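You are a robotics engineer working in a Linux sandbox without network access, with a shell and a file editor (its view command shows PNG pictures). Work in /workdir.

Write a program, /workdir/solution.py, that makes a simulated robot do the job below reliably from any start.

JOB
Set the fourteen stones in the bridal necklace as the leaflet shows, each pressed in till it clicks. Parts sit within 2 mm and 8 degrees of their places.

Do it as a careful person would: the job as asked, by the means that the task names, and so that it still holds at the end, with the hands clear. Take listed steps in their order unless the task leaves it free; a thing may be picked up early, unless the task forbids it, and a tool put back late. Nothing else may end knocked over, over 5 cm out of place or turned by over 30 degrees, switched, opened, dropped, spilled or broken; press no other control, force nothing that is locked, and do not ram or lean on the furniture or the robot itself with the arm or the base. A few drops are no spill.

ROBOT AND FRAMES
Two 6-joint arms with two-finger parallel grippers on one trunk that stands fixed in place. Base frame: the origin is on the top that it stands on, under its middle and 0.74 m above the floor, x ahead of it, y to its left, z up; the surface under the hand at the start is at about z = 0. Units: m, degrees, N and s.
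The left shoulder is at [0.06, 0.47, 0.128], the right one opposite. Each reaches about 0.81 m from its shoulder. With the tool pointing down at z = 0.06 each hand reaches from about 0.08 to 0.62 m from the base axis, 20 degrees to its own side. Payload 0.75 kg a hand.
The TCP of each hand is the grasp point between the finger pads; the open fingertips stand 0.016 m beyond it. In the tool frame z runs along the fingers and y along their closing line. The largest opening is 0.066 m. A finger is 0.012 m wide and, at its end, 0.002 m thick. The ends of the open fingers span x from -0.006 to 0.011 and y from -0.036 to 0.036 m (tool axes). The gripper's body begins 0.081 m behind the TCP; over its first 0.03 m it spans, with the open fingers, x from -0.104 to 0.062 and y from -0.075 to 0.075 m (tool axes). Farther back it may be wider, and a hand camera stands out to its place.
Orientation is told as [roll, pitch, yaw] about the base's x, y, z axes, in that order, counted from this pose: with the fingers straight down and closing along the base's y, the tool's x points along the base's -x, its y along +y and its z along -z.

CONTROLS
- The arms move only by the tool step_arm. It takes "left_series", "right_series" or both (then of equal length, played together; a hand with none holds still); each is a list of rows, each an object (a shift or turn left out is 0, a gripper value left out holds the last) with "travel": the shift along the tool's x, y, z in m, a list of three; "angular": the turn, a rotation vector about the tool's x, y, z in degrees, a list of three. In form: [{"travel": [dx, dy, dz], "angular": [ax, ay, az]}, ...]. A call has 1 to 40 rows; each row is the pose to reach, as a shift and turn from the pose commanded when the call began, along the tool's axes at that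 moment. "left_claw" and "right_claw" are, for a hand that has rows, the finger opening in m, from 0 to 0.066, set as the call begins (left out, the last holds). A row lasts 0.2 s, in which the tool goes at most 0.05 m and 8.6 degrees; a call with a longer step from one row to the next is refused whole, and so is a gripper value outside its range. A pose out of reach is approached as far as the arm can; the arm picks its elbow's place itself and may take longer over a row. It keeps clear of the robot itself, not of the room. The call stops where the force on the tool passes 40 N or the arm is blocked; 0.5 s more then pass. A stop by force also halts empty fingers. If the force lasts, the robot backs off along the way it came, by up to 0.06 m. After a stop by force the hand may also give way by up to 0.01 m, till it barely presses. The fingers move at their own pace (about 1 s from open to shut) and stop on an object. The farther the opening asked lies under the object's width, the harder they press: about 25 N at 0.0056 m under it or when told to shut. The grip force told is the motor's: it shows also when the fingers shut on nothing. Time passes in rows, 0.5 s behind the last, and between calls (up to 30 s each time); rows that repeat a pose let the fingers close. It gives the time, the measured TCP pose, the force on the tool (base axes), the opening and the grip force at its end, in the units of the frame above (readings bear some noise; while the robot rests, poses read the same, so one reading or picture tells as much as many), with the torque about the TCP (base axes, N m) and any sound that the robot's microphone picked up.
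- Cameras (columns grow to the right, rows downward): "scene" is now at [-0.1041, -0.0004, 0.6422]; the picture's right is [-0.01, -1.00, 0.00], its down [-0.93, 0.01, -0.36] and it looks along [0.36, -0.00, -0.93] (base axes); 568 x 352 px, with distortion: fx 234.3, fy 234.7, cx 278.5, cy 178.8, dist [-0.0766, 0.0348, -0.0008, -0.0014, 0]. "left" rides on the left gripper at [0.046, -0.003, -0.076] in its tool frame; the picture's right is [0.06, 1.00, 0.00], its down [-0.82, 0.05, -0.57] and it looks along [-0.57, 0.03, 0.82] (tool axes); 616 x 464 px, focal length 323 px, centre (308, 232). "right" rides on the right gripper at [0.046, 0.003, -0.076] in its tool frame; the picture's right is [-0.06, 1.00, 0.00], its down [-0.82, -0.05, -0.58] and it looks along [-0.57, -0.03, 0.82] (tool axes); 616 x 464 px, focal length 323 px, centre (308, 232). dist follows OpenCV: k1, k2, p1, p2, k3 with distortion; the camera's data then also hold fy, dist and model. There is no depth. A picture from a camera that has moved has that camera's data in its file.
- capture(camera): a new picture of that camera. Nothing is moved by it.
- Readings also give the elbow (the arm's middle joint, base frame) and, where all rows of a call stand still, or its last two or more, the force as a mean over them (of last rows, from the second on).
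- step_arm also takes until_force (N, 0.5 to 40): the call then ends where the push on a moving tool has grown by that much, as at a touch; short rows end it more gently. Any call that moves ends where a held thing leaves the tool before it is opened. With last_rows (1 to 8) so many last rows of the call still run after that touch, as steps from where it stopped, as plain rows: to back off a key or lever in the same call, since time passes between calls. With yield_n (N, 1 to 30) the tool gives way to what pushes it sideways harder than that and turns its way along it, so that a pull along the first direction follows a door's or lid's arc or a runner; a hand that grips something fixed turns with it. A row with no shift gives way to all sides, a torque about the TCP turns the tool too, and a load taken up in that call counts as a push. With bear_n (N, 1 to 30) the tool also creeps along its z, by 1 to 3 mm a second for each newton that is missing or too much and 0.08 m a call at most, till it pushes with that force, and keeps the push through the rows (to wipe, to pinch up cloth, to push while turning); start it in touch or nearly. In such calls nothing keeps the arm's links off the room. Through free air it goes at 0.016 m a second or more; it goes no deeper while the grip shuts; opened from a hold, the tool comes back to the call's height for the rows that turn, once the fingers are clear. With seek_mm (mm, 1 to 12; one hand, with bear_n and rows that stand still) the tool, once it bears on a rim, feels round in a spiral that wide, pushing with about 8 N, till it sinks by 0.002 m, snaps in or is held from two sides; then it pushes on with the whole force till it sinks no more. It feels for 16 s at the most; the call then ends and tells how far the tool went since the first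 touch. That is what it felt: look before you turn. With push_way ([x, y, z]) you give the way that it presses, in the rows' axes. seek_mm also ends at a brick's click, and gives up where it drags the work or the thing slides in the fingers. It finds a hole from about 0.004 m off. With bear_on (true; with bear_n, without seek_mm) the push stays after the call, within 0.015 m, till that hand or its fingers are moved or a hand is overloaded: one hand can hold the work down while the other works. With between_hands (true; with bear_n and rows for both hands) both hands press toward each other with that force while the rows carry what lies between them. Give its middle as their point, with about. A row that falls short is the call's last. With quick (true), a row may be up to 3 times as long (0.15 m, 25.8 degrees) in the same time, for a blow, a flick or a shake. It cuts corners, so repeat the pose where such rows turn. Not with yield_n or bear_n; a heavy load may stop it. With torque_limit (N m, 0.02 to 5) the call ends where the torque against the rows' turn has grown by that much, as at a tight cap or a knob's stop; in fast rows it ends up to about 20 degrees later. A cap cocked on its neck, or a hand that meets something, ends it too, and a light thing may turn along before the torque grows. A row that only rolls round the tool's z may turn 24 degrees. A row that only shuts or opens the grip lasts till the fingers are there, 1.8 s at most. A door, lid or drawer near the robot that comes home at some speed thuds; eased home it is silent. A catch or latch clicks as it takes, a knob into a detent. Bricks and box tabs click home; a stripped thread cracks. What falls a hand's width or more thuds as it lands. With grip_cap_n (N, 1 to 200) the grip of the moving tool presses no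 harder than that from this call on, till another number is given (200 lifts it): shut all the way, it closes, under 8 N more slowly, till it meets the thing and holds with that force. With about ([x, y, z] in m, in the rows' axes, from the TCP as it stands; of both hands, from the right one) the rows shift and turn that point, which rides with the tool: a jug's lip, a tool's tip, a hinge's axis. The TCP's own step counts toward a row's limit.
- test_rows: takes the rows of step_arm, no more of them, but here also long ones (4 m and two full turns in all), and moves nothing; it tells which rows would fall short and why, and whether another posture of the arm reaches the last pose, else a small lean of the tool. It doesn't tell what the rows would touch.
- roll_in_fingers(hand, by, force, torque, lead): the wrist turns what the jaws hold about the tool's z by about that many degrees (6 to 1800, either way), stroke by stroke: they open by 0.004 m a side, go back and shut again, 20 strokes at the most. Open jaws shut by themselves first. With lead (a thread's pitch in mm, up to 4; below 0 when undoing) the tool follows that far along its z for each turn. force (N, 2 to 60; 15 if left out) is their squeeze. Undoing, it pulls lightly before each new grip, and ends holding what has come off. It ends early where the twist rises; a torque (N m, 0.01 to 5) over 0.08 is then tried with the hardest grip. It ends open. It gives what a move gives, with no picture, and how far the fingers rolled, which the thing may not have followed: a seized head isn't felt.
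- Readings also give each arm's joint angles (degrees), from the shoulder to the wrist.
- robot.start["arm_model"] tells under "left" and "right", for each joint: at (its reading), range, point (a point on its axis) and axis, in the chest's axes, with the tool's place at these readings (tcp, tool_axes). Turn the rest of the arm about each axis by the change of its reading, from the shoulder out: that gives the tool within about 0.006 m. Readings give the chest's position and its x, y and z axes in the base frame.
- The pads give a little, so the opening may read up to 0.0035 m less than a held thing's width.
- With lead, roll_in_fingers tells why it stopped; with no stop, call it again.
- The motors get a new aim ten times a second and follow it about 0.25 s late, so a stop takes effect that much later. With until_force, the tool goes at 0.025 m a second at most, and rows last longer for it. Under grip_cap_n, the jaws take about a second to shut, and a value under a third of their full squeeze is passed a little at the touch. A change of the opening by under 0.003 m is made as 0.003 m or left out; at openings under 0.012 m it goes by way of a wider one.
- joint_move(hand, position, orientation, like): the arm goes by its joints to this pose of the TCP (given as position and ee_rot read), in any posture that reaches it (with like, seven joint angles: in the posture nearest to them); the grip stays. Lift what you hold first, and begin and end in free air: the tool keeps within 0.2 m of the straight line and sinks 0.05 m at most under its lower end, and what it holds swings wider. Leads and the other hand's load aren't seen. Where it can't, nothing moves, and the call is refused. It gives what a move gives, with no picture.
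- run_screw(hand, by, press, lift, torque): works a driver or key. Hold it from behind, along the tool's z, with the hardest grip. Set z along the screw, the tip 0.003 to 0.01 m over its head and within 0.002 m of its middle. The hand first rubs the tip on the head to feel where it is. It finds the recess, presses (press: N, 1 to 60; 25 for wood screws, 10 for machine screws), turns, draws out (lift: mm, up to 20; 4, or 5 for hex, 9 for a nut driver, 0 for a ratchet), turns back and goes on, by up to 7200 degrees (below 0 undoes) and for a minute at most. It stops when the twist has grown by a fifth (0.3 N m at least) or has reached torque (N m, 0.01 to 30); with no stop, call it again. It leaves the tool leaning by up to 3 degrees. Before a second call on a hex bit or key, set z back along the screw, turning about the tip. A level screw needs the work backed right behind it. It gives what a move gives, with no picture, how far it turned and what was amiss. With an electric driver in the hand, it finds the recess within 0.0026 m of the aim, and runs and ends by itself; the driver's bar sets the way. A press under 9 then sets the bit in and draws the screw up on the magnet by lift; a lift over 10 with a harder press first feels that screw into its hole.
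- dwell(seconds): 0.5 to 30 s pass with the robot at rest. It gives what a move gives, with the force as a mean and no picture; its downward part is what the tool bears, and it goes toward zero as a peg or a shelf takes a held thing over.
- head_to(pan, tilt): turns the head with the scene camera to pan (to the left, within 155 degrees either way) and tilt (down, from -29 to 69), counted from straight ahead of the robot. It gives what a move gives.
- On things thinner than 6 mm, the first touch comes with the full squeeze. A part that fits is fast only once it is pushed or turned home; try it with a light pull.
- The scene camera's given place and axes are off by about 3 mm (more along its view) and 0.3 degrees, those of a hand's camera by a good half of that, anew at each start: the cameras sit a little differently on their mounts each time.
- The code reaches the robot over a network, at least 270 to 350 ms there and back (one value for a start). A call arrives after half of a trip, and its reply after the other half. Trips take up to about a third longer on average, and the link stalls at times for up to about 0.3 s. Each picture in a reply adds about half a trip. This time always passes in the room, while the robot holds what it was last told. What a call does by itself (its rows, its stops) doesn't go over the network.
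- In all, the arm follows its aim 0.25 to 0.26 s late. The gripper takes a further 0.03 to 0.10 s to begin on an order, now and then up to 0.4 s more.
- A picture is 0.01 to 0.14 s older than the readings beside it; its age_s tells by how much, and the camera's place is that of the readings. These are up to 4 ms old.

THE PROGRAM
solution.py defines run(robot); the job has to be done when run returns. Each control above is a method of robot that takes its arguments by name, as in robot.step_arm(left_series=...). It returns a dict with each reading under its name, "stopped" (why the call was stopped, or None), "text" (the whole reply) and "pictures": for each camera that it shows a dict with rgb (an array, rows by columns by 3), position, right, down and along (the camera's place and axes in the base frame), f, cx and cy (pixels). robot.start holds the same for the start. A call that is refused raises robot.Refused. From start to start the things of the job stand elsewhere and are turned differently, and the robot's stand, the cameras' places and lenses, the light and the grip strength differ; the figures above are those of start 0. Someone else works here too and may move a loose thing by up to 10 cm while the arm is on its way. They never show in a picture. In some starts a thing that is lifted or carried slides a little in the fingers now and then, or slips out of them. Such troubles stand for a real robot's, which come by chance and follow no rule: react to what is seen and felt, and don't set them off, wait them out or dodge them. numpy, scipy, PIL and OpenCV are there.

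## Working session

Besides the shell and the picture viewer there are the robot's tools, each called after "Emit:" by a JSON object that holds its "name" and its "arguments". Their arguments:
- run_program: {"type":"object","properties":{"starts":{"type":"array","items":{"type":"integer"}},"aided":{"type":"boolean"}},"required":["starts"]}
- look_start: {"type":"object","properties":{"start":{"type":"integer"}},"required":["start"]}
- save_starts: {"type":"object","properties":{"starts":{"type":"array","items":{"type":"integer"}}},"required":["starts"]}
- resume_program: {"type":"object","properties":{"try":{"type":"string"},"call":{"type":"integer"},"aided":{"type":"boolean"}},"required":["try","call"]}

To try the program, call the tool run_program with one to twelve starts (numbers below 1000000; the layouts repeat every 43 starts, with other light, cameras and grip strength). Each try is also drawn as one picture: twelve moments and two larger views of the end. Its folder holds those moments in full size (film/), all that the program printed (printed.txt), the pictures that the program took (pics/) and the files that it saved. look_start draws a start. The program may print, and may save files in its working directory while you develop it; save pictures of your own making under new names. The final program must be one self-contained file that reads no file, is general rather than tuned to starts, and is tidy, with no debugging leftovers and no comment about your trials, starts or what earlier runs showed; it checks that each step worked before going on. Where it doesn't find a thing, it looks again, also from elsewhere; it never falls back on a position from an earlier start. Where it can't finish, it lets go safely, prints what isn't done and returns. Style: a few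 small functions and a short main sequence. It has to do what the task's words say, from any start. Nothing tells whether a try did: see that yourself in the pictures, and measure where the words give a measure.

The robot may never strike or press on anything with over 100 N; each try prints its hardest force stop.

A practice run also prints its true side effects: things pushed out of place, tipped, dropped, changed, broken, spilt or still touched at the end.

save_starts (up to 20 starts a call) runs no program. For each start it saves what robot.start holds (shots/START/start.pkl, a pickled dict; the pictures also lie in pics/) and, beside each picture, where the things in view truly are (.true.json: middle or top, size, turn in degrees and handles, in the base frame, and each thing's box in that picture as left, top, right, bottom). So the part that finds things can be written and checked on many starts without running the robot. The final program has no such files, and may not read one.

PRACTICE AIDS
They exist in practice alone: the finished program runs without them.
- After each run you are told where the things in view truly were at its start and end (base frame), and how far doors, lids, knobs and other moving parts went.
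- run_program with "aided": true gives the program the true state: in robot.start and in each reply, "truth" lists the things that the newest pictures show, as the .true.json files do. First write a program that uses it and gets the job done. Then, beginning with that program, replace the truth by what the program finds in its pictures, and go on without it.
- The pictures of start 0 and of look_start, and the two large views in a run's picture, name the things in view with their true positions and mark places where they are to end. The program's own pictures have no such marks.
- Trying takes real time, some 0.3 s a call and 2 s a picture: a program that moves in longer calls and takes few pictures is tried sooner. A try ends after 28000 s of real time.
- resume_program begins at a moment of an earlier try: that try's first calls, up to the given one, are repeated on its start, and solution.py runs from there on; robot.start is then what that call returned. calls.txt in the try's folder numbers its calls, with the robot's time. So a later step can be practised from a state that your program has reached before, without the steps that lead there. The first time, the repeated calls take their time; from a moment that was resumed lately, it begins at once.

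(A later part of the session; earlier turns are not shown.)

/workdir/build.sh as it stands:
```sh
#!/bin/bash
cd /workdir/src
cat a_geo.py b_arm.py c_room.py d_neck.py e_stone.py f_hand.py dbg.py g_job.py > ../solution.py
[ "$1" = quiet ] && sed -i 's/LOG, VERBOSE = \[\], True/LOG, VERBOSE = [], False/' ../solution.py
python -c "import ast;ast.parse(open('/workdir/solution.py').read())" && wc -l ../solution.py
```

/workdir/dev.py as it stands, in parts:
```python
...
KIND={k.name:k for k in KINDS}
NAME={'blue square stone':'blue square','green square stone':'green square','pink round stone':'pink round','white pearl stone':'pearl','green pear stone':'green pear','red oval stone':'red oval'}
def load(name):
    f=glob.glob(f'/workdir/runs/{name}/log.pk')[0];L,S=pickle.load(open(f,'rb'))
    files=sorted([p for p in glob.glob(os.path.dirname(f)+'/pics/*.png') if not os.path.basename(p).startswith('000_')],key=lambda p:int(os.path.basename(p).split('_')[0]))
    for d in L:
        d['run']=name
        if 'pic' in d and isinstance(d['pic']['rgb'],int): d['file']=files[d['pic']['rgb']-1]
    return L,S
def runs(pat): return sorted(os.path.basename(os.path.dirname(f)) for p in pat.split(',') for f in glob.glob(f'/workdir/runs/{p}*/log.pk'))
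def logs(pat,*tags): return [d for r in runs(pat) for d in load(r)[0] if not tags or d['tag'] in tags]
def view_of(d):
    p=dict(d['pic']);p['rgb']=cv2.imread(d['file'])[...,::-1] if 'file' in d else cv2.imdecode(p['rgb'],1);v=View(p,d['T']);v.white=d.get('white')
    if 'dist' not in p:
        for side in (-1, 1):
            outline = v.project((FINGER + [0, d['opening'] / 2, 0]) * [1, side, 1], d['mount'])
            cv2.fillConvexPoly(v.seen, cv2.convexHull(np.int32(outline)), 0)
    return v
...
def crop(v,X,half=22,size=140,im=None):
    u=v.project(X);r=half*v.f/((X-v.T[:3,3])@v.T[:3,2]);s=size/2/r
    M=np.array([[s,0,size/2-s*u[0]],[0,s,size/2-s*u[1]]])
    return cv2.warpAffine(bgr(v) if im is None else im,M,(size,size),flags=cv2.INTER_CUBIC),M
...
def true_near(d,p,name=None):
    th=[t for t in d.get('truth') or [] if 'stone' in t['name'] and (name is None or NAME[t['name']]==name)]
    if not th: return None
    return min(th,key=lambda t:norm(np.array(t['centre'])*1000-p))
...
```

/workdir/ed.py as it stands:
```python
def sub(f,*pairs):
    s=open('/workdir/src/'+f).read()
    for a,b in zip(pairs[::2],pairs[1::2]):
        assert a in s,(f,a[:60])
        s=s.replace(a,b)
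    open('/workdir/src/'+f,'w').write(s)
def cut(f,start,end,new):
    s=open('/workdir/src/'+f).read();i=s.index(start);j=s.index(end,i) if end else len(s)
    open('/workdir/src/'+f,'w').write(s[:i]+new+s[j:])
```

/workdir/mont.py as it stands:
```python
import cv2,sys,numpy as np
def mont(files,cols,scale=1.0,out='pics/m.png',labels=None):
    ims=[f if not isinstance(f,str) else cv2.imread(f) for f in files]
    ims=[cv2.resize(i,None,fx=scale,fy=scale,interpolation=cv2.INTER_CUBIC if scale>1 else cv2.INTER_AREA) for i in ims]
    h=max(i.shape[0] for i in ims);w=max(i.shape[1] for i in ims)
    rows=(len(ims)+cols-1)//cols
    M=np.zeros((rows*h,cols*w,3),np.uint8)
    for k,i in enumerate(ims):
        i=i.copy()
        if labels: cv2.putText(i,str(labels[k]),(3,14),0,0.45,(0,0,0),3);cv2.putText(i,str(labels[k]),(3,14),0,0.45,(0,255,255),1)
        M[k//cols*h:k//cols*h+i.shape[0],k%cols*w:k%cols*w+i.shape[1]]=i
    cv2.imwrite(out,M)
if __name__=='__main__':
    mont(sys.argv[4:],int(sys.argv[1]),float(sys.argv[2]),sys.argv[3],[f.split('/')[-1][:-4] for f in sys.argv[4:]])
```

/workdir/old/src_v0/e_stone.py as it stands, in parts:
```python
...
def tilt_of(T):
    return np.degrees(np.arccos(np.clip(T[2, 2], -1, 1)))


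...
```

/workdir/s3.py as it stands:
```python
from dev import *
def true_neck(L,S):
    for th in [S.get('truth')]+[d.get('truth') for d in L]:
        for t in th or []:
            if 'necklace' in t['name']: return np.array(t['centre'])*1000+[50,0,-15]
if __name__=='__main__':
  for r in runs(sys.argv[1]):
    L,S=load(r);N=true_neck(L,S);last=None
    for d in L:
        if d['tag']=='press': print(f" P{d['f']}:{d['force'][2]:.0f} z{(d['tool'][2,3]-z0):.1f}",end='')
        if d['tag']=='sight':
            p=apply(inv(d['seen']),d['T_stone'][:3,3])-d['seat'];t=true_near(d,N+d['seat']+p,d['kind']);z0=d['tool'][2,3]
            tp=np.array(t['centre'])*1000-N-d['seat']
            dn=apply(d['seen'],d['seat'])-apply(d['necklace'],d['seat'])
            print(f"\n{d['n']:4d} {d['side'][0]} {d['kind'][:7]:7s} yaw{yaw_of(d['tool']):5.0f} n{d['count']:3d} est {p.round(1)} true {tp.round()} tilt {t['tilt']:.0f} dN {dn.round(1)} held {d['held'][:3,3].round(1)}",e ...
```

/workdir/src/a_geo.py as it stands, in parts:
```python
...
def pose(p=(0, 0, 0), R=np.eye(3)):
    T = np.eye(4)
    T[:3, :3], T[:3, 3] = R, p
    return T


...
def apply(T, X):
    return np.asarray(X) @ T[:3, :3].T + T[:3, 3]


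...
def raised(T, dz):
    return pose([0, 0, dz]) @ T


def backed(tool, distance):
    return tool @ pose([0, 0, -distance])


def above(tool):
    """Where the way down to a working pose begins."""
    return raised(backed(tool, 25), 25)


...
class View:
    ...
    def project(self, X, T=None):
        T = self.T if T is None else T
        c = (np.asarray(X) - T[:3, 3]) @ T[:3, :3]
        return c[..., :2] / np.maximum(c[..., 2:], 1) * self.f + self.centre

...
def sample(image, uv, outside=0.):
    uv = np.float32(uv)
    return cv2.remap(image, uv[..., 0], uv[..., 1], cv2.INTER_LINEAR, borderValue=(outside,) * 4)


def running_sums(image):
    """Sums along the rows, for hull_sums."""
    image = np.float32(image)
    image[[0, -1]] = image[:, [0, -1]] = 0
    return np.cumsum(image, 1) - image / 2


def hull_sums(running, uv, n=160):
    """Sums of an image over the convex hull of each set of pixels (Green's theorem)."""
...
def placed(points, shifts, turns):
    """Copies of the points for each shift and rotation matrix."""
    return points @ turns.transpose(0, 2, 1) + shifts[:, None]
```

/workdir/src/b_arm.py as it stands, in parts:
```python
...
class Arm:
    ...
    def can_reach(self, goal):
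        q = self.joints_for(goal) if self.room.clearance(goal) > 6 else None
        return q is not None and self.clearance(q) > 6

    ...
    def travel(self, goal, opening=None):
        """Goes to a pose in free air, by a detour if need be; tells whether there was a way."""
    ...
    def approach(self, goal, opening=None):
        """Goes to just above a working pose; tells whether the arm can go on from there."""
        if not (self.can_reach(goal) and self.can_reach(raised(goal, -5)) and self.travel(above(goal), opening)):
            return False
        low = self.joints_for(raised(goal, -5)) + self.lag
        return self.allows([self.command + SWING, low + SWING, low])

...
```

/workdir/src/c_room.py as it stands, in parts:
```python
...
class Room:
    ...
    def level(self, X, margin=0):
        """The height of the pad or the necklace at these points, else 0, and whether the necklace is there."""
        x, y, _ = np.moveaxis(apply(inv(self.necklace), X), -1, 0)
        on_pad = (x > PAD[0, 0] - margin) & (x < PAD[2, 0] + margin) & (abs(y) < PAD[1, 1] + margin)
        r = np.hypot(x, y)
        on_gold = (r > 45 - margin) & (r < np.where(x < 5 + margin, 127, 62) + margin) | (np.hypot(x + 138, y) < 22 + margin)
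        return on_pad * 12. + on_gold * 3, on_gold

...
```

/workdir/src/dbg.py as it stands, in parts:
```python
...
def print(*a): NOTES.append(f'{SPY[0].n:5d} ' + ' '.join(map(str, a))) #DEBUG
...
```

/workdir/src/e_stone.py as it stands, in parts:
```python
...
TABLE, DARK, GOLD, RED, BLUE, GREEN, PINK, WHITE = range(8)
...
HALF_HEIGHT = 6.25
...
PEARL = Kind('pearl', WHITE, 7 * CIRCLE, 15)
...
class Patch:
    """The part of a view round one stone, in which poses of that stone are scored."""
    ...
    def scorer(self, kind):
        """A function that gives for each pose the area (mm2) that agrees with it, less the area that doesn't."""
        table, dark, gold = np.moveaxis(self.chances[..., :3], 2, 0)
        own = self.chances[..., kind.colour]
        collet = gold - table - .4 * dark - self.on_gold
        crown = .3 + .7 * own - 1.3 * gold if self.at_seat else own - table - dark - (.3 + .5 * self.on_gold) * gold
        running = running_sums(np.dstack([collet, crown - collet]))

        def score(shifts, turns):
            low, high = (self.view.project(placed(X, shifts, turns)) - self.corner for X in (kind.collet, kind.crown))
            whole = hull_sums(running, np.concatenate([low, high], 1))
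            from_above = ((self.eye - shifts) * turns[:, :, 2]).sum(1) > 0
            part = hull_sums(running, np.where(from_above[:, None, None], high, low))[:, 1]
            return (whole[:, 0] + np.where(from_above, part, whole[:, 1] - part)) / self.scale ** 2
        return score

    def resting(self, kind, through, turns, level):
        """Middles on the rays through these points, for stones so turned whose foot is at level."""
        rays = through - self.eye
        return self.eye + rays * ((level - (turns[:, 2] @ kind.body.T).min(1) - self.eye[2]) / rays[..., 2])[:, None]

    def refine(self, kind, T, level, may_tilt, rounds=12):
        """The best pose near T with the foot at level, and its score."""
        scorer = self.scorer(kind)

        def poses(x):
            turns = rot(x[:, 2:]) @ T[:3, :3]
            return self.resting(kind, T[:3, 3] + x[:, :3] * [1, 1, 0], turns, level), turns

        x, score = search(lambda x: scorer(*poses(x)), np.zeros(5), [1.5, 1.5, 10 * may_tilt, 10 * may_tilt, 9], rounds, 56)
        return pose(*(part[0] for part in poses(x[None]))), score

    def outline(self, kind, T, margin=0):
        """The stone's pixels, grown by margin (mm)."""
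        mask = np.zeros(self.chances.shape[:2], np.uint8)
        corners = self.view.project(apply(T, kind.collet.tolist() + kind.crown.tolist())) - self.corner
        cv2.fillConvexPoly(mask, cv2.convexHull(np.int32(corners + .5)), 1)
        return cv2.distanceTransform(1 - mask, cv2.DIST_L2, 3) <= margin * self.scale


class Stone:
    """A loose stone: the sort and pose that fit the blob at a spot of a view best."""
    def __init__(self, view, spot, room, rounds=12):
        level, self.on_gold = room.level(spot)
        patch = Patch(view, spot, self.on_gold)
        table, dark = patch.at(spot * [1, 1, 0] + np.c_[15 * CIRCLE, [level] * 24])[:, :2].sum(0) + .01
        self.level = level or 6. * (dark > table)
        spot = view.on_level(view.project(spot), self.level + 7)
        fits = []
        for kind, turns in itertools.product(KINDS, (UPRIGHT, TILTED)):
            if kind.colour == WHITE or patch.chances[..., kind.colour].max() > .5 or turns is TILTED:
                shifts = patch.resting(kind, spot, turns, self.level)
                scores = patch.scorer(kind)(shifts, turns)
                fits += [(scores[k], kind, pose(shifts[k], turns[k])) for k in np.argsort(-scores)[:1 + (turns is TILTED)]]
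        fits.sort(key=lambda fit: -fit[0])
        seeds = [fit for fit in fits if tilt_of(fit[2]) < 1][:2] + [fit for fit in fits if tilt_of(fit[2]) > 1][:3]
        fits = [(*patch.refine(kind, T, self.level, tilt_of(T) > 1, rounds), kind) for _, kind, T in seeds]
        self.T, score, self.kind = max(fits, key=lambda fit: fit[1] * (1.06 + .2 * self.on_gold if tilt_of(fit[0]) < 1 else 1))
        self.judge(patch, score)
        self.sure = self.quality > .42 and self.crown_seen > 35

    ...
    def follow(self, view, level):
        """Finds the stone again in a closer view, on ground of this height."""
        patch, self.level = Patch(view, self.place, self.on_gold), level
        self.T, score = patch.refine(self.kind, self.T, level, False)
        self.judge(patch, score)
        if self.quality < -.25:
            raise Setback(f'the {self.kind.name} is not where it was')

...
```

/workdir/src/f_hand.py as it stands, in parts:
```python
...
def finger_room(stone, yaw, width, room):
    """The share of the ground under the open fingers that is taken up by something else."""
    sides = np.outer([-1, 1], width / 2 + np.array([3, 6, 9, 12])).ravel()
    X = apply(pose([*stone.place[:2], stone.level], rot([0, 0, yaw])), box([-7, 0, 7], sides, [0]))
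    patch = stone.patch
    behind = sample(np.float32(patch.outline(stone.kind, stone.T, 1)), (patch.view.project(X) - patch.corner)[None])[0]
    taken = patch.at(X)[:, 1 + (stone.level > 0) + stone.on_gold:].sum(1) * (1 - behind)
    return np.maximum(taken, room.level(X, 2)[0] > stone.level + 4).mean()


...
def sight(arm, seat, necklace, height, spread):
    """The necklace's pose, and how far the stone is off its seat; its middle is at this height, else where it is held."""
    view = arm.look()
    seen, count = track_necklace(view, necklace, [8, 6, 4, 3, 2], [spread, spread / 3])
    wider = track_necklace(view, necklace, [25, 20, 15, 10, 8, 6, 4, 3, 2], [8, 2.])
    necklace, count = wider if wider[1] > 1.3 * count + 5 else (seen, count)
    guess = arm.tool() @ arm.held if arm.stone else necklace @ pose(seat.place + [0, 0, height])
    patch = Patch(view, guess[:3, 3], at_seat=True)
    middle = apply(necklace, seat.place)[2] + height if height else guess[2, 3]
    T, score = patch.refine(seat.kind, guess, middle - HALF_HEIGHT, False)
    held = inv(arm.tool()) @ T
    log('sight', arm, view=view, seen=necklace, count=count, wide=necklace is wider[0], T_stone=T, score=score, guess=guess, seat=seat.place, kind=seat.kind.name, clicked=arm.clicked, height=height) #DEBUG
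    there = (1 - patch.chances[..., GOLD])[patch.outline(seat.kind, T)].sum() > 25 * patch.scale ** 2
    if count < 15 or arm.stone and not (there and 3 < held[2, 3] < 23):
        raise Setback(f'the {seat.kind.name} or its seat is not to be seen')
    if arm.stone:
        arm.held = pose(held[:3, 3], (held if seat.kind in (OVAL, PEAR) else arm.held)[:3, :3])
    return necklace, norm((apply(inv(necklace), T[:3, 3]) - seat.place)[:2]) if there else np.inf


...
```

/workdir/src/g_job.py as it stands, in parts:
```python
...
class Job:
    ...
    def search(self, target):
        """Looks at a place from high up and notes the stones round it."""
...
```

```bash
cd /workdir && f() { echo "== $*"; python tr.py 022_start$1 $2 $3 | cut -c1-200; }; f 50 585 600 | grep -v " step "; f 50 703 745 | grep -v " step "; f 77 295 350 | grep -v " step ";  f 77 695 725 | grep -v " step "
```

```text
== 50 585 600
585 heard   snap
585 press   [280. -76.  44.] yaw -2 lean 0 lag [-0.3  0.5  0.5  0.2 -0.2 -0.5]
590 inspect [ 334. -124.   72.] yaw -2 lean 1 lag [-0.3  0.5  0.5  0.2 -0.2 -0.5] red oval [ 334. -123.    6.] t0 q0.82 c187 lv0 | red oval [ 335. -124.    6.] t0
595 hover   [ 336. -123.   38.] yaw 3 lean 0 lag [-0.1  0.5  0.5 -0.1 -0.2  0. ] red oval [ 334. -123.    6.] t0 q0.84 c182 lv0 | red oval [ 335. -124.    6.] t0
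== 50 703 745
708 inspect [ 333. -128.   76.] yaw 0 lean 1 lag [-0.2  0.4  0.6  0.4 -0.3 -0.4] red oval [ 334. -123.    6.] t0 q0.81 c184 lv0 | red oval [ 335. -124.    6.] t0
713 hover   [ 334. -122.   38.] yaw 1 lean 0 lag [-0.2  0.7  0.3 -0.3 -0.2 -0. ] red oval [ 334. -123.    6.] t0 q0.85 c180 lv0 | red oval [ 335. -124.    6.] t0
719 inspect [ 334. -128.   67.] yaw 2 lean 1 lag [-0.2  0.7  0.3 -0.3 -0.2 -0. ] red oval [ 334. -123.    6.] t0 q0.82 c187 lv0 | red oval [ 335. -124.    6.] t0
724 hover   [ 337. -122.   37.] yaw 1 lean -0 lag [-0.2  0.7  0.3 -0.2 -0.1 -0.2] red oval [ 335. -122.    6.] t0 q0.83 c182 lv0 | red oval [ 335. -124.    6.] t0
730 inspect [ 334. -128.   68.] yaw 0 lean 1 lag [-0.2  0.6  0.4 -0.2 -0.2 -0.2] red oval [ 334. -123.    6.] t0 q0.81 c184 lv0 | red oval [ 335. -124.    6.] t0
735 hover   [ 334. -126.   38.] yaw -90 lean -0 lag [-0.1  0.7  0.4 -0.3 -0.2 -0.1] red oval [ 334. -123.    6.] t0 q0.80 c174 lv0 | red oval [ 335. -124.    6.] t0
738 tap     [ 334. -126.   17.] yaw -90 lean 0 lag [-0.1  0.7  0.3 -0.3 -0.2 -0. ] red oval [ 334. -123.    6.] t0 q0.85 c179 lv0 | red oval [ 335. -124.    6.] t0
740 shut    [ 333. -126.   21.] yaw -90 lean 0 lag [-0.2  0.7  0.3 -0.2 -0.2  0. ]
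== 77 295 350
296 inspect [ 436. -377.   78.] yaw 130 lean -1 lag [-0.1 -0.   0.9  0.3 -0.5 -0.3] pearl [ 443. -381.    6.] t0 q0.70 c122 lv0 | pearl [ 452. -375.    6.] t0
301 hover   [ 442. -375.   38.] yaw 96 lean -1 lag [-0.3  0.2  0.8 -0.5 -0.5  0.1] pearl [ 443. -381.    6.] t0 q0.64 c122 lv0 | pearl [ 452. -375.    6.] t0
305 tap     [ 443. -378.   14.] yaw 95 lean -0 lag [-0.4  0.2  0.7 -0.5 -0.5 -0.1] pearl [ 443. -380.    4.] t0 q0.70 c106 lv-3 | pearl [ 452. -375.    6.] t0
307 shut    [ 443. -377.   19.] yaw 96 lean -0 lag [-0.4  0.3  0.7 -0.7 -0.4 -0. ]
313 sight   [ 306. -115.   58.] yaw 89 lean 0 lag [-0.3  0.3  0.7  0.2 -0.4 -0.7] n108 w0 est [ 4.   5.7 42.2] true [ 4. -3. 44.] t1 dN [-0.1 -0.1 -0. ] held [ 3.   0.  16.2]
317 sight   [ 300. -120.   38.] yaw 89 lean -0 lag [-0.3  0.3  0.7  0.2 -0.4 -0.4] n87 w0 est [-6.4  6.1 24. ] true [-2. -8. 24.] t0 dN [-0.   0.3 -0.4] held [-4.4 -0.6 16.1]
319 sight   [ 307. -125.   38.] yaw 89 lean -0 lag [-0.3  0.2  0.8  0.2 -0.4 -0.5] n81 w0 est [ 2.2 -0.5 23.8] true [  5. -12.  24.] t1 dN [-0.  -0.1 -0.5] held [-9.4  3.4 14.6]
321 sight   [ 306. -125.   38.] yaw 89 lean -0 lag [-0.3  0.1  0.9  0.2 -0.5 -0.3] n82 w0 est [ 0.8 -0.9 24. ] true [  3. -13.  24.] t1 dN [-0.1  0.3 -0.4] held [-7.5  1.7 14.6]
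323 sight   [ 304. -123.   38.] yaw 89 lean -0 lag [-0.3  0.2  0.8  0.2 -0.4 -0.4] n89 w0 est [-1.4  0.7 24. ] true [  2. -11.  24.] t2 dN [-0.1  0.2 -0.5] held [-7.3  1.6 14.4]
325 sight   [ 306. -123.   38.] yaw 89 lean -0 lag [-0.3  0.1  0.9  0.2 -0.5 -0.4] n93 w0 est [ 0.7  1.3 24. ] true [  3. -11.  24.] t2 dN [-0.2  0.2 -0.3] held [-7.4  2.4 14.4]
327 sight   [ 305. -124.   38.] yaw 89 lean -0 lag [-0.3  0.1  0.9  0.2 -0.5 -0.4] n91 w0 est [-0.7  0.3 23.9] true [  2. -12.  24.] t2 dN [-0.1  0.3 -0.4] held [-7.7  2.1 14.3]
329 sight   [ 306. -124.   38.] yaw 89 lean -0 lag [-0.3  0.1  0.9  0.2 -0.5 -0.3] n87 w0 est [ 1.   0.2 23.5] true [  3. -12.  24.] t2 dN [-0.1  0.1 -0.6] held [-7.6  2.4 14.4]
331 sight   [ 305. -124.   38.] yaw 89 lean -0 lag [-0.3  0.1  0.9  0.2 -0.5 -0.2] n95 w0 est [-0.6 -0.  23.3] true [  2. -12.  24.] t3 dN [-0.2  0.  -0.5] held [-7.7  1.9 14.7]
333 sight   [ 304. -123.   38.] yaw 89 lean 0 lag [-0.2  0.2  0.7  0.2 -0.4 -0.3] n97 w0 est [-0.9  0.7 23.2] true [  2. -12.  24.] t3 dN [ 0.   0.3 -0.4] held [-7.8  2.2 14.9]
335 sight   [ 306. -126.   38.] yaw 89 lean -0 lag [-0.2  0.2  0.7  0.2 -0.4 -0.1] n82 w0 est [ 1.4 -2.1 23. ] true [  4. -14.  24.] t3 dN [-0.2  0.2 -0.3] held [-7.9  2.3 14.9]
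337 sight   [ 303. -124.   38.] yaw 89 lean 0 lag [-0.2  0.4  0.5  0.2 -0.3 -0.2] n82 w0 est [-1.9 -0.3 24. ] true [  1. -12.  24.] t3 dN [-0.3  0.2 -0.4] held [-7.7  1.8 14.9]
346 down    [232. -39.  33.] yaw 90 lean 0 lag [-0.2  0.1  0.6  0.4 -0.4 -0.2]
== 77 695 725
700 inspect [353.  94.  77.] yaw 0 lean 1 lag [-0.3  0.8  0.1  0.   0.1 -0.2] red oval [351.  85.   7.] t105 q0.85 c51 lv0 | red oval [353.  83.   7.] t90
706 inspect [351.  83.  69.] yaw -83 lean 1 lag [-0.3  0.8  0.1  0.   0.1 -0.2] red oval [353.  85.   9.] t132 q0.74 c19 lv0 | red oval [353.  83.   7.] t90
711 inspect [348.  54.  69.] yaw 81 lean -30 lag [-0.3  0.8  0.1  0.   0.1 -0.2] red oval [352.  87.   7.] t108 q0.64 c94 lv0 | red oval [353.  83.   7.] t90
718 hover   [350.  67.  25.] yaw -93 lean 31 lag [-0.3 -1.   0.5 -0.1  0.   0.4] red oval [352.  84.   7.] t108 q0.65 c51 lv0 | red oval [353.  83.   7.] t90
721 tap     [352.  76.  16.] yaw -93 lean 30 lag [-0.3 -0.8  0.2 -0.1  0.2  0.3] red oval [352.  84.   7.] t108 q0.56 c44 lv-0 | red oval [353.  83.   7.] t90
723 shut    [351.  77.  17.] yaw -93 lean 30 lag [-0.3 -1.   0.3 -0.3  0.1  0.5]
```

```bash
cd /workdir && cat vw.py s2.py; python s2.py 022_start77 313,317,319,321
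```

```text
from dev import *
ims=[];lab=[]
for spec in sys.argv[1:]:
    r,ab=spec.split(':');a,b=map(int,ab.split('-'))
    for d in load(r)[0]:
        if a<=d['n']<=b and 'pic' in d and ('stone' in d or 'T_stone' in d):
            v=view_of(d);k,T=(KIND[d['kind']],d['T_stone']) if d['tag']=='sight' else (KIND[d['stone']['kind']],d['stone']['T'])
            t=true_near(d,T[:3,3])
            ims.append(drawn(v,k,T,42,200));lab.append(f"{r[9:]}:{d['n']} {d['tag'][:3]} t{tilt_of(T):.0f}/{t['tilt'] if t else ''} "+(f"q{d['stone']['quality']:.2f}" if 'stone' in d else ''))
mont(ims,min(len(ims),7),1,labels=lab)
from dev import *
L=logs(sys.argv[1],'sight','cal');ims=[];lab=[]
want=[int(a) for a in sys.argv[2].split(',')]
for d in L:
    if d['n'] in want or -1 in want and d['tag']=='cal' and d['count']<60:
        v=view_of(d);im=bgr(v);T=inv(d['seen'])@v.T
        image = cv2.GaussianBlur(v.rgb, (0, 0), .6);image[v.seen == 0] = np.nan
        im[v.seen==0]//=2
        dots(im,v.project(necklace_edges(T[:3,3])[:,:3],T),(255,0,0))
        X,f,n=match_edges(v,image,T,2);dots(im,f,(0,255,0))
        ims.append(im[:340]);lab.append(f"{d['n']} {d['count']}")
mont(ims,2,1.15,labels=lab)
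```

```bash
cd /workdir && python - <<'E'
from dev import *
ims=[];lab=[]
for d in logs('022_start77','sight'):
    if d['n'] in(313,317,319,321):
        v=view_of(d);k=KIND[d['kind']]
        im,M=crop(v,d['guess'][:3,3],35,320)
        for T,c in((d['guess'],(0,255,0)),(d['T_stone'],(255,255,0))):
            cv2.polylines(im,[cv2.convexHull(np.int32((v.project(apply(T,k.crown))@M[:,:2].T+M[:,2])*16))],True,c,1,cv2.LINE_AA,4)
        ims.append(im);lab.append(f"{d['n']} sc {d['score']:.0f}")
mont(ims,4,1,labels=lab)
E
```

```text
(no output)
```

View /workdir/pics/m.png

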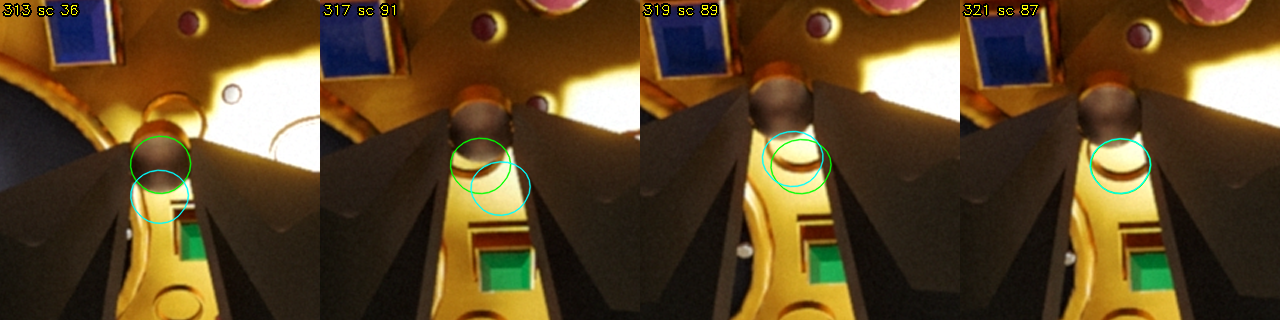

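```bash
cd /workdir && cat s3.py | head -20; python - <<'E'
from dev import *
d=logs('022_start77','sight')[3]
print(d['truth'][0],len(d['truth']))
E
nproc
```

```text
from dev import *
def true_neck(L,S):
    for th in [S.get('truth')]+[d.get('truth') for d in L]:
        for t in th or []:
            if 'necklace' in t['name']: return np.array(t['centre'])*1000+[50,0,-15]
if __name__=='__main__':
  for r in runs(sys.argv[1]):
    L,S=load(r);N=true_neck(L,S);last=None
    for d in L:
        if d['tag']=='press': print(f" P{d['f']}:{d['force'][2]:.0f} z{(d['tool'][2,3]-z0):.1f}",end='')
        if d['tag']=='sight':
            p=apply(inv(d['seen']),d['T_stone'][:3,3])-d['seat'];t=true_near(d,N+d['seat']+p,d['kind']);z0=d['tool'][2,3]
            tp=np.array(t['centre'])*1000-N-d['seat']
            dn=apply(d['seen'],d['seat'])-apply(d['necklace'],d['seat'])
            print(f"\n{d['n']:4d} {d['side'][0]} {d['kind'][:7]:7s} yaw{yaw_of(d['tool']):5.0f} n{d['count']:3d} est {p.round(1)} true {tp.round()} tilt {t['tilt']:.0f} dN {dn.round(1)} held {d['held'][:3,3].round(1)}",end='')
{'name': 'green square stone', 'centre': [0.299, -0.081, 0.044], 'size': [0.014, 0.014, 0.012], 'yaw': 90.0, 'tilt': 1, 'foot_top_z': [0.038, 0.051]} 16
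2
```

```bash
cd /workdir && cat > q10.py <<'E'
from dev import *
from s3 import true_neck
import collections
def make(variant):
    class P(Patch):
        def scorer(self, kind):
            table, dark, gold = np.moveaxis(self.chances[..., :3], 2, 0)
            own = self.chances[..., kind.colour];white=self.chances[...,WHITE]
            collet = gold - table - .4 * dark - self.on_gold
            crown = .3 + .7 * own - 1.3 * gold
            if variant=='neutral': crown = .3 + .7 * own - 1.3 * gold - white*(1 if kind is PEARL else .3)
            if variant=='flat': crown = .3 + .7 * own*(kind is not PEARL) - 1.3 * gold
            if variant=='glare':
                g=self.glare
                crown=crown*(1-g)-g*.3;collet=collet*(1-g)+.3*g
            running = running_sums(np.dstack([collet, crown - collet]))
            def score(shifts, turns):
                low, high = (self.view.project(placed(X, shifts, turns)) - self.corner for X in (kind.collet, kind.crown))
                whole = hull_sums(running, np.concatenate([low, high], 1))
                part = hull_sums(running, high)[:, 1]
                return (whole[:, 0] + part) / self.scale ** 2
            return score
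    return P
out=[]
for r in runs(sys.argv[1]):
    L,S=load(r);N=true_neck(L,S)
    if N is None: continue
    for d in L:
        if d['tag']!='sight' or d['kind']!='pearl': continue
        p=apply(inv(d['seen']),d['guess'][:3,3]);t=true_near(d,N+p,d['kind'])
        if t is None: continue
        tp=np.array(t['centre'])*1000-N
        if norm(tp-p)>7: continue
        v=view_of(d);row=[r,d['n'],d['opening']<25,(p-tp)[:2]]
        for var in('old','neutral','flat','glare'):
            pa=make(var)(v,d['guess'][:3,3],at_seat=True)
            half=len(pa.chances)//2;uv=pa.corner+np.mgrid[:2*half,:2*half].T
            pa.glare=np.clip((sample(v.rgb,uv)[...,:2].min(2)-235)/15,0,1)
            T,_=pa.refine(PEARL,d['guess'],d['T_stone'][2,3]-HALF_HEIGHT,False)
            row.append((apply(inv(d['seen']),T[:3,3])-tp)[:2])
        out.append(row)
for held in(True,False):
  for k,name in enumerate(('guess','old','neutral','flat','glare')):
    E=np.array([o[3+k] for o in out if o[2]==held]);e=norm(E,axis=1)
    print(held,name,len(E),E.mean(0),np.percentile(e,[50,90,97,100]),(e>2.2).sum())
for o in out:
    if max(norm(x) for x in o[4:])>2.6: print(o[:3],[round(norm(x),1) for x in o[3:]])
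E
time python q10.py 021,022
```

```text
True guess 248 [-0.13  0.18] [0.98 1.75 2.11 3.4 ] 3
True old 248 [-0.29  0.26] [0.92 1.63 2.01 9.23] 5
True neutral 248 [-0.17  0.07] [ 0.93  1.71  2.19 24.55] 8
True flat 248 [-0.17  0.18] [ 0.93  1.57  1.95 22.84] 3
True glare 248 [-0.14  0.17] [ 0.92  1.58  1.95 25.36] 3
False guess 8 [-0.45  0.57] [0.85 1.22 1.29 1.32] 0
False old 8 [-0.43  0.67] [1.06 1.67 2.04 2.2 ] 1
False neutral 8 [-0.42  0.67] [1.06 1.62 1.95 2.1 ] 0
False flat 8 [-0.42  0.67] [1.08 1.64 1.98 2.13] 0
False glare 8 [-0.39  0.65] [1.05 1.57 1.91 2.05] 0
['021_start0', 444, np.True_] [np.float64(2.0), np.float64(8.2), np.float64(1.5), np.float64(1.5), np.float64(1.4)]
['021_start2', 354, np.True_] [np.float64(0.5), np.float64(1.2), np.float64(10.6), np.float64(1.1), np.float64(1.2)]
['021_start37', 280, np.True_] [np.float64(2.1), np.float64(2.6), np.float64(2.6), np.float64(2.6), np.float64(2.6)]
['022_start52', 435, np.True_] [np.float64(0.8), np.float64(1.1), np.float64(11.7), np.float64(1.1), np.float64(1.1)]
['022_start52', 441, np.True_] [np.float64(0.4), np.float64(0.5), np.float64(4.1), np.float64(0.4), np.float64(0.4)]
['022_start66', 476, np.True_] [np.float64(0.8), np.float64(0.6), np.float64(9.4), np.float64(0.6), np.float64(0.6)]
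['022_start66', 479, np.True_] [np.float64(0.9), np.float64(0.8), np.float64(9.9), np.float64(0.8), np.float64(0.8)]
['022_start77', 313, np.True_] [np.float64(1.3), np.float64(9.2), np.float64(24.6), np.float64(22.8), np.float64(25.4)]
real	0m26.600s
user	0m26.421s
sys	0m0.292s
```

```bash
cd /workdir && cat > q11.py <<'E'
from dev import *
from s3 import true_neck
rows=[]
for r in runs(sys.argv[1]):
    L,S=load(r);seq=[]
    for d in L:
        if d['tag']=='tap': tap=d;seq=[]
        if d['tag']=='shut': shut=d
        if d['tag']=='sight' and d['kind'] in('red oval','green pear') and d['opening']<25:
            t=true_near(d,d['T_stone'][:3,3],d['kind'])
            if t is None: continue
            Y=lambda T:np.degrees(np.arctan2(T[1,0],T[0,0]))
            w=lambda a:(a+90)%180-90
            B=inv(d['seen'])
            rows.append((r,d['n'],d['kind'],len(seq),w(Y(B@d['T_stone'])-t['yaw']),w(Y(B@d['guess'])-t['yaw']),w(Y(B@d['tool'])-t['yaw']),w(t['yaw']-90),d['side']))
            seq.append(1)
for k in('red oval','green pear'):
  for first in(0,1):
    A=np.array([x[4:8] for x in rows if x[2]==k and (x[3]==0)==(first==0)])
    print(k,'hover' if first==0 else 'rim',len(A),'est,guess,tool,true: mean',A.mean(0),'sd',A.std(0),'max',abs(A).max(0))
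for s in('left','right'):
    A=np.array([x[4:8] for x in rows if x[2]=='red oval' and x[8]==s]);print(s,A.mean(0),A.std(0))
for x in rows:
    if x[0].endswith('start74'): print(x[1:4],np.round(x[4:8],1))
E
python q11.py 021,022
```

```text
red oval hover 72 est,guess,tool,true: mean [-22.3   12.54  12.54  -0.14] sd [85.99 87.39 87.39  2.79] max [89.92 89.99 89.99 13.  ]
red oval rim 153 est,guess,tool,true: mean [ -0.49 -16.91   6.22  -0.14] sd [88.42 86.79 87.79  2.47] max [89.96 90.   89.99 12.  ]
green pear hover 18 est,guess,tool,true: mean [ -9.46 -29.9  -29.9   -0.06] sd [88.39 84.4  84.4   0.7 ] max [89.94 89.95 89.95  2.  ]
green pear rim 39 est,guess,tool,true: mean [ -1.99 -11.17   6.82  -0.44] sd [88.94 88.22 89.16  1.34] max [89.98 89.97 90.    4.  ]
left [13.87 18.05 22.6   0.31] [87.53 86.45 85.13  2.89]
right [-21.18 -23.89  -0.98  -0.42] [85.93 85.14 88.11  2.31]
(688, 'red oval', 0) [-89.8  88.8  88.8   0. ]
(692, 'red oval', 1) [-89.2 -88.8  89.7  -1. ]
(694, 'red oval', 2) [ 89.  -89.7  89.3   0. ]
(755, 'red oval', 0) [ 89.7 -89.  -89.   -1. ]
(759, 'red oval', 1) [ 88.6  89.8 -88.9   0. ]
(762, 'red oval', 2) [-89.3  88.9 -88.6   1. ]
(764, 'red oval', 3) [-89.9 -89.2 -88.5  -1. ]
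(827, 'red oval', 0) [88.6 87.5 87.5  2. ]
(831, 'red oval', 1) [89.8 88.1 87.   2. ]
(833, 'red oval', 2) [89.7 89.9 87.   0. ]
(860, 'green pear', 0) [-88.1  89.4  89.4   0. ]
(864, 'green pear', 1) [-89.8 -88.   89.5  -2. ]
(866, 'green pear', 2) [ 89.8 -89.6  89.7   0. ]
(915, 'red oval', 0) [-89.4  89.   89.    1. ]
(919, 'red oval', 1) [ 88.1 -89.5  88.9  -1. ]
(921, 'red oval', 2) [-88.5  88.2  89.    2. ]
```

```bash
cd /workdir && cat > q11.py <<'E'
from dev import *
from s3 import true_neck
w=lambda a:(a+90)%180-90
Y=lambda T:np.degrees(np.arctan2(T[1,0],T[0,0]))
fin=[]
for r in runs(sys.argv[1]):
    L,S=load(r);N=true_neck(L,S)
    if N is None: continue
    seats={}
    for i,d in enumerate(L):
        if d['tag']=='sight' and d['kind'] in('red oval','green pear'): seats[tuple(d['seat'].round())]=d['kind']
    for s,k in seats.items():
        hist=[]
        for d in L:
            if d['tag']=='press' and norm((d['tool'][:3,3]-N-s)[:2])<12: hist.append(f"P{d['f']}{'s' if d['opening']<5 else ''}")
            if d['tag']=='heard' and hist and hist[-1][0] in 'HP' or 0: pass
            t=true_near(d,N+s+[0,0,22],k) if d.get('truth') else None
            if t and norm((np.array(t['centre'])*1000-N-s)[:2])<9:
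                h=f"{w(t['yaw']-90):.0f}@{t['centre'][2]*1000:.0f}"
                if not hist or hist[-1]!=h: hist.append(h)
                last=w(t['yaw']-90)
        fin.append(last)
        if abs(last)>=4: print(r,k,np.array(s),*hist)
print(np.bincount(np.abs(np.int32(fin))))
E
python q11.py 021,022
```

```text
021_start21 red oval [-104.  -24.    0.] 6@41 -3@21 0@24 -4@22 P12 -4@20
022_start46 red oval [-104.   24.    0.] -1@42 1@24 1@22 P12 P18 5@22 P12s
022_start47 red oval [-104.   24.    0.] 1@42 -1@24 10@22 P12 P18 4@22 4@20
022_start51 red oval [-45.  97.   0.] -13@44 5@24 6@24 5@22
022_start52 green pear [-138.    0.    0.] 2@43 -3@21 2@24 -4@22 -4@20 -5@20
022_start74 red oval [-45. -97.   0.] 0@42 -1@24 0@21 P12 P18 -6@22 -6@20 -5@20 -6@20
022_start77 red oval [-104.   24.    0.] -1@44 -1@24 0@21 P12 P18 -4@22 P12s
[19 41 12 11  3  3  1]
```

```bash
cd /workdir && cat > q10.py <<'E'
from dev import *
from s3 import true_neck
def make(variant,W,D):
    class P(Patch):
        def scorer(self, kind):
            table, dark, gold = np.moveaxis(self.chances[..., :3], 2, 0)
            own = self.chances[..., kind.colour];white=self.chances[...,WHITE]
            collet = gold - table - .4 * dark - self.on_gold
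            crown = .3 + .7 * own - 1.3 * gold
            if variant=='flat': crown = .3 + .7 * own*(kind is not PEARL) - 1.3 * gold
            if variant=='none': crown = 1-2*gold
            running = running_sums(np.dstack([collet, crown - collet]))
            def score(shifts, turns):
                low, high = (self.view.project(placed(X, shifts, turns)) - self.corner for X in (kind.collet, kind.crown))
                whole = hull_sums(running, np.concatenate([low, high], 1))
                part = hull_sums(running, high)[:, 1]
                return (whole[:, 0] + part) / self.scale ** 2-W*np.maximum(norm((shifts-self.g)[:,:2],axis=1)-D,0)**2
            return score
    return P
V=[('old',0,0),('old',2,3),('flat',2,3),('flat',2,2),('none',2,3)]
out=[];rs=np.random.default_rng(0)
for r in runs(sys.argv[1]):
    L,S=load(r);N=true_neck(L,S)
    if N is None: continue
    for i,d in enumerate(L):
        if d['tag']!='sight' or d['kind']!='pearl' and i%5: continue
        p=apply(inv(d['seen']),d['guess'][:3,3]);t=true_near(d,N+p,d['kind'])
        if t is None: continue
        tp=np.array(t['centre'])*1000-N
        if norm(tp-p)>7: continue
        v=view_of(d);row=[r,d['n'],d['kind']=='pearl'];sl=rs.choice([-4,4])
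        for slide in(0,sl):
          g=pose(d['tool'][:3,0]*slide)@d['guess']
          for var in V:
            pa=make(*var)(v,g[:3,3],at_seat=True);lv=d['T_stone'][2,3]-HALF_HEIGHT
            pa.g=pa.resting(KIND[d['kind']],g[None,:3,3],g[None,:3,:3],lv)[0]
            T,_=pa.refine(KIND[d['kind']],g,lv,False)
            row.append((apply(inv(d['seen']),T[:3,3])-tp)[:2])
        out.append(row)
for pearl in(True,False):
  for k,name in enumerate(V+V):
    E=np.array([o[3+k] for o in out if o[2]==pearl]);e=norm(E,axis=1)
    print(pearl,k//len(V),name,len(E),E.mean(0),np.percentile(e,[50,90,97,100]),(e>2.2).sum())
E
time python q10.py 021,022
```

```text
True 0 ('old', 0, 0) 256 [-0.29  0.27] [0.93 1.64 2.05 9.23] 6
True 0 ('old', 2, 3) 256 [-0.28  0.25] [0.93 1.64 2.05 6.1 ] 6
True 0 ('flat', 2, 3) 256 [-0.25  0.22] [0.93 1.58 1.97 4.63] 3
True 0 ('flat', 2, 2) 256 [-0.25  0.22] [0.93 1.58 1.97 3.42] 3
True 0 ('none', 2, 3) 256 [-0.23  0.22] [0.93 1.62 2.02 5.1 ] 3
True 1 ('old', 0, 0) 256 [-0.44  0.35] [ 0.93  1.74  7.58 12.37] 12
True 1 ('old', 2, 3) 256 [-0.45  0.32] [0.93 1.76 2.42 9.96] 10
True 1 ('flat', 2, 3) 256 [-0.38  0.26] [0.92 1.73 2.13 9.86] 7
True 1 ('flat', 2, 2) 256 [-0.4   0.26] [0.96 1.74 2.35 9.06] 9
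True 1 ('none', 2, 3) 256 [-0.41  0.3 ] [0.93 1.77 4.33 9.96] 12
False 0 ('old', 0, 0) 128 [-0.1   0.12] [0.96 1.72 1.95 2.43] 1
False 0 ('old', 2, 3) 128 [-0.1   0.12] [0.96 1.72 1.95 2.43] 1
False 0 ('flat', 2, 3) 128 [-0.1   0.12] [0.96 1.72 1.95 2.43] 1
False 0 ('flat', 2, 2) 128 [-0.1   0.12] [0.96 1.72 1.95 2.43] 1
False 0 ('none', 2, 3) 128 [-0.12  0.21] [0.97 1.92 2.51 3.91] 8
False 1 ('old', 0, 0) 128 [-0.1   0.12] [0.96 1.7  1.94 2.43] 1
False 1 ('old', 2, 3) 128 [-0.1   0.11] [0.97 1.75 2.   2.4 ] 1
False 1 ('flat', 2, 3) 128 [-0.1   0.11] [0.97 1.75 2.   2.4 ] 1
False 1 ('flat', 2, 2) 128 [-0.1   0.11] [0.97 1.76 2.03 2.34] 2
False 1 ('none', 2, 3) 128 [-0.07  0.16] [1.   1.8  2.17 2.43] 4
real	1m28.173s
user	1m27.886s
sys	0m0.400s
```

```bash
cd /workdir && cat > /tmp/p2.py <<'E'
from ed import *
sub('b_arm.py',"if not (self.can_reach(goal) and self.can_reach(raised(goal, -5)) and self.travel(above(goal), opening)):",
 "if not (all(map(self.can_reach, (goal, raised(goal, -5), backed(goal, 50)))) and self.travel(above(goal), opening)):")
sub('e_stone.py',
"        crown = .3 + .7 * own - 1.3 * gold if self.at_seat else own - table - dark - (.3 + .5 * self.on_gold) * gold\n",
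"""        crown = own - table - dark - (.3 + .5 * self.on_gold) * gold
        if self.at_seat:  # a pearl is dark between the fingers, and glare on the gold is white
            crown = .3 + .7 * own * (kind is not PEARL) - 1.3 * gold
""",
'''    def refine(self, kind, T, level, may_tilt, rounds=12):
        """The best pose near T with the foot at level, and its score."""
        scorer = self.scorer(kind)
''','''    def refine(self, kind, T, level, may_tilt=False, leeway=3, rounds=12):
        """The best pose with the foot at level, not much farther than leeway from T, and its score."""
        scorer = self.scorer(kind)
''',
'''        x, score = search(lambda x: scorer(*poses(x)), np.zeros(5), [1.5, 1.5, 10 * may_tilt, 10 * may_tilt, 9], rounds, 56)''',
'''        x, score = search(lambda x: scorer(*poses(x)) - 2 * np.maximum(norm(x[:, :2], axis=1) - leeway, 0) ** 2,
                          np.zeros(5), [1.5, 1.5, 10 * may_tilt, 10 * may_tilt, 9], rounds, 56)''',
"tilt_of(T) > 1, rounds), kind)","tilt_of(T) > 1, 8, rounds), kind)",
"patch.refine(self.kind, self.T, level, False)","patch.refine(self.kind, self.T, level)")
sub('f_hand.py',"middle - HALF_HEIGHT, False)","middle - HALF_HEIGHT)",
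"    return np.maximum(taken, room.level(X, 2)[0] > stone.level + 4).mean()","    return taken.mean() + .4 * (room.level(X, 2)[0] > stone.level + 4).any()",
'"""The share of the ground under the open fingers that is taken up by something else."""','"""How much of the ground under the open fingers is taken up by something else, or is higher."""')
E
python /tmp/p2.py && ./build.sh && python - <<'E'
from dev import *
# how does follow do on the logged hover/tap views, and on those where the stone had been taken away?
for r in runs('022'):
    L,S=load(r);prev=None
    for d in L:
        if d['tag'] in('hover','tap') and prev is not None and (d['stone']['quality']<.2):
            v=view_of(d);s=Stone.__new__(Stone);s.kind=KIND[prev['kind']];s.T=prev['T'].copy();s.on_gold=prev['on_gold']
            try: s.follow(v,d['stone']['level']);ok='ok'
            except Setback: ok='SETBACK'
            t=true_near(d,prev['T'][:3,3])
            print(r,d['n'],d['tag'],s.kind.name,f"old q {d['stone']['quality']:.2f} new {s.quality:.2f}",ok,(s.place-prev['T'][:3,3]).round(1),(np.array(t['centre'])*1000-s.place).round() if t else '')
        if 'stone' in d: prev=d['stone']
E
```

```text
1178 ../solution.py
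022_start14 407 tap pearl old q 0.08 new 0.08 ok [-0.3  0.2 -0.9] [1. 4. 1.]
022_start32 252 hover pink round old q 0.00 new -0.95 SETBACK [ 3.4 -0.7  0. ] [  5. -54.  -0.]
022_start32 256 tap pink round old q 0.00 new -0.94 SETBACK [ 4.  -0.5 -0.7] [-32.  15.   0.]
022_start46 317 tap pearl old q -0.04 new -0.04 ok [-0.  -0.4  0.4] [-2. -0. -1.]
022_start47 70 hover green square old q 0.00 new -0.94 SETBACK [-2.1  2.8  0. ] [-45.  28.  -0.]
022_start47 74 tap green square old q 0.00 new -0.96 SETBACK [-4.   1.4 -0.8] [  7. -48.   1.]
022_start50 291 tap pearl old q 0.15 new 0.15 ok [-0.   0.2 -0.1] [ 2. -1. -0.]
022_start51 607 tap red oval old q 0.13 new 0.13 ok [ 7.1 -0.5  5.3] [ 6.  5. -6.]
022_start54 483 tap pearl old q 0.02 new 0.02 ok [-0.8 -0.3  1.3] [-5.  9. -2.]
022_start66 70 hover green square old q 0.00 new -0.93 SETBACK [3.4 0.7 0. ] [-38.  47.  -0.]
022_start74 651 tap pearl old q 0.10 new 0.10 ok [-1.2  1.4  0.1] [ 5. -4. -0.]
022_start74 793 tap red oval old q 0.19 new 0.19 ok [-1.2 -0.4  0.4] [-0. -1. -1.]
```

```bash
cd /workdir && sed -i 's/if self.quality < -.25:/if self.quality < -.4:/' src/e_stone.py && ./build.sh && cat > q12.py <<'E'
from dev import *
rows={}
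for r in runs(sys.argv[1]):
    for d in load(r)[0]:
        if d['tag']!='inspect': continue
        s=d['stone'];t=true_near(d,s['T'][:3,3])
        if t is None or norm(np.array(t['centre'])*1000-s['T'][:3,3])>20:
            if s['sure']: print('sure ghost?',r,d['n'],s['kind'],s['T'][:3,3].round(),round(s['quality'],2),round(s['crown_seen']))
            continue
        v=view_of(d);p=Patch(v,s['T'][:3,3]);m=p.chances[p.outline(KIND[s['kind']],s['T'])].sum(0)/p.scale**2
        if s['sure'] and s['kind']!=NAME[t['name']]: print('WRONG',r,d['n'],s['kind'],NAME[t['name']],t['tilt'],m.round())
        if s['sure'] and (tilt_of(s['T'])<1)!=(t['tilt']<8): print('tilt',r,d['n'],s['kind'],round(tilt_of(s['T'])),t['tilt'])
        if t['tilt']<8: rows.setdefault(NAME[t['name']],[]).append(m)
for k,M in rows.items():
    M=np.array(M);print(k,len(M),'min',M.min(0).round(),'max',M.max(0).round())
E
python q12.py 021,022
```

```text
1178 ../solution.py
tilt 021_start0 91 green square 11 0
WRONG 021_start0 783 pearl red oval 180 [  4.   1. 107.   0.   0.   0.   0. 105.]
tilt 021_start0 783 pearl 0 180
tilt 021_start2 687 red oval 0 30
tilt 021_start5 72 green square 13 0
tilt 021_start5 308 pearl 8 0
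tilt 022_start32 384 pearl 9 0
tilt 022_start32 769 green pear 0 11
tilt 022_start50 480 pearl 21 0
tilt 022_start54 384 pearl 8 0
tilt 022_start66 642 green pear 23 0
tilt 022_start74 713 red oval 0 12
green square 32 min [  0.   0.  12.   0.   0. 149.   0.   0.] max [ 34.  18.  91.   1.   0. 189.   0.  18.]
blue square 60 min [  0.  17.   0.   0. 143.   0.   1.   2.] max [ 13.  62.  72.   6. 194.   3.  32.  30.]
pink round 49 min [ 0.  0.  3.  1.  0.  0. 95.  3.] max [ 15.  23.  63.  46.   0.   1. 139.  37.]
pearl 144 min [  0.   0.   0.   0.   0.   0.   0. 103.] max [ 25.  27.  78.   3.   0.   1.   2. 165.]
red oval 103 min [  0.   0.  38. 139.   0.   0.   0.   0.] max [ 20.  27. 113. 200.   0.   2.  25.  34.]
green pear 28 min [  2.   0.  81.   0.   0. 275.   0.   0.] max [ 77.  18. 205.  10.   0. 434.   0.  46.]
```

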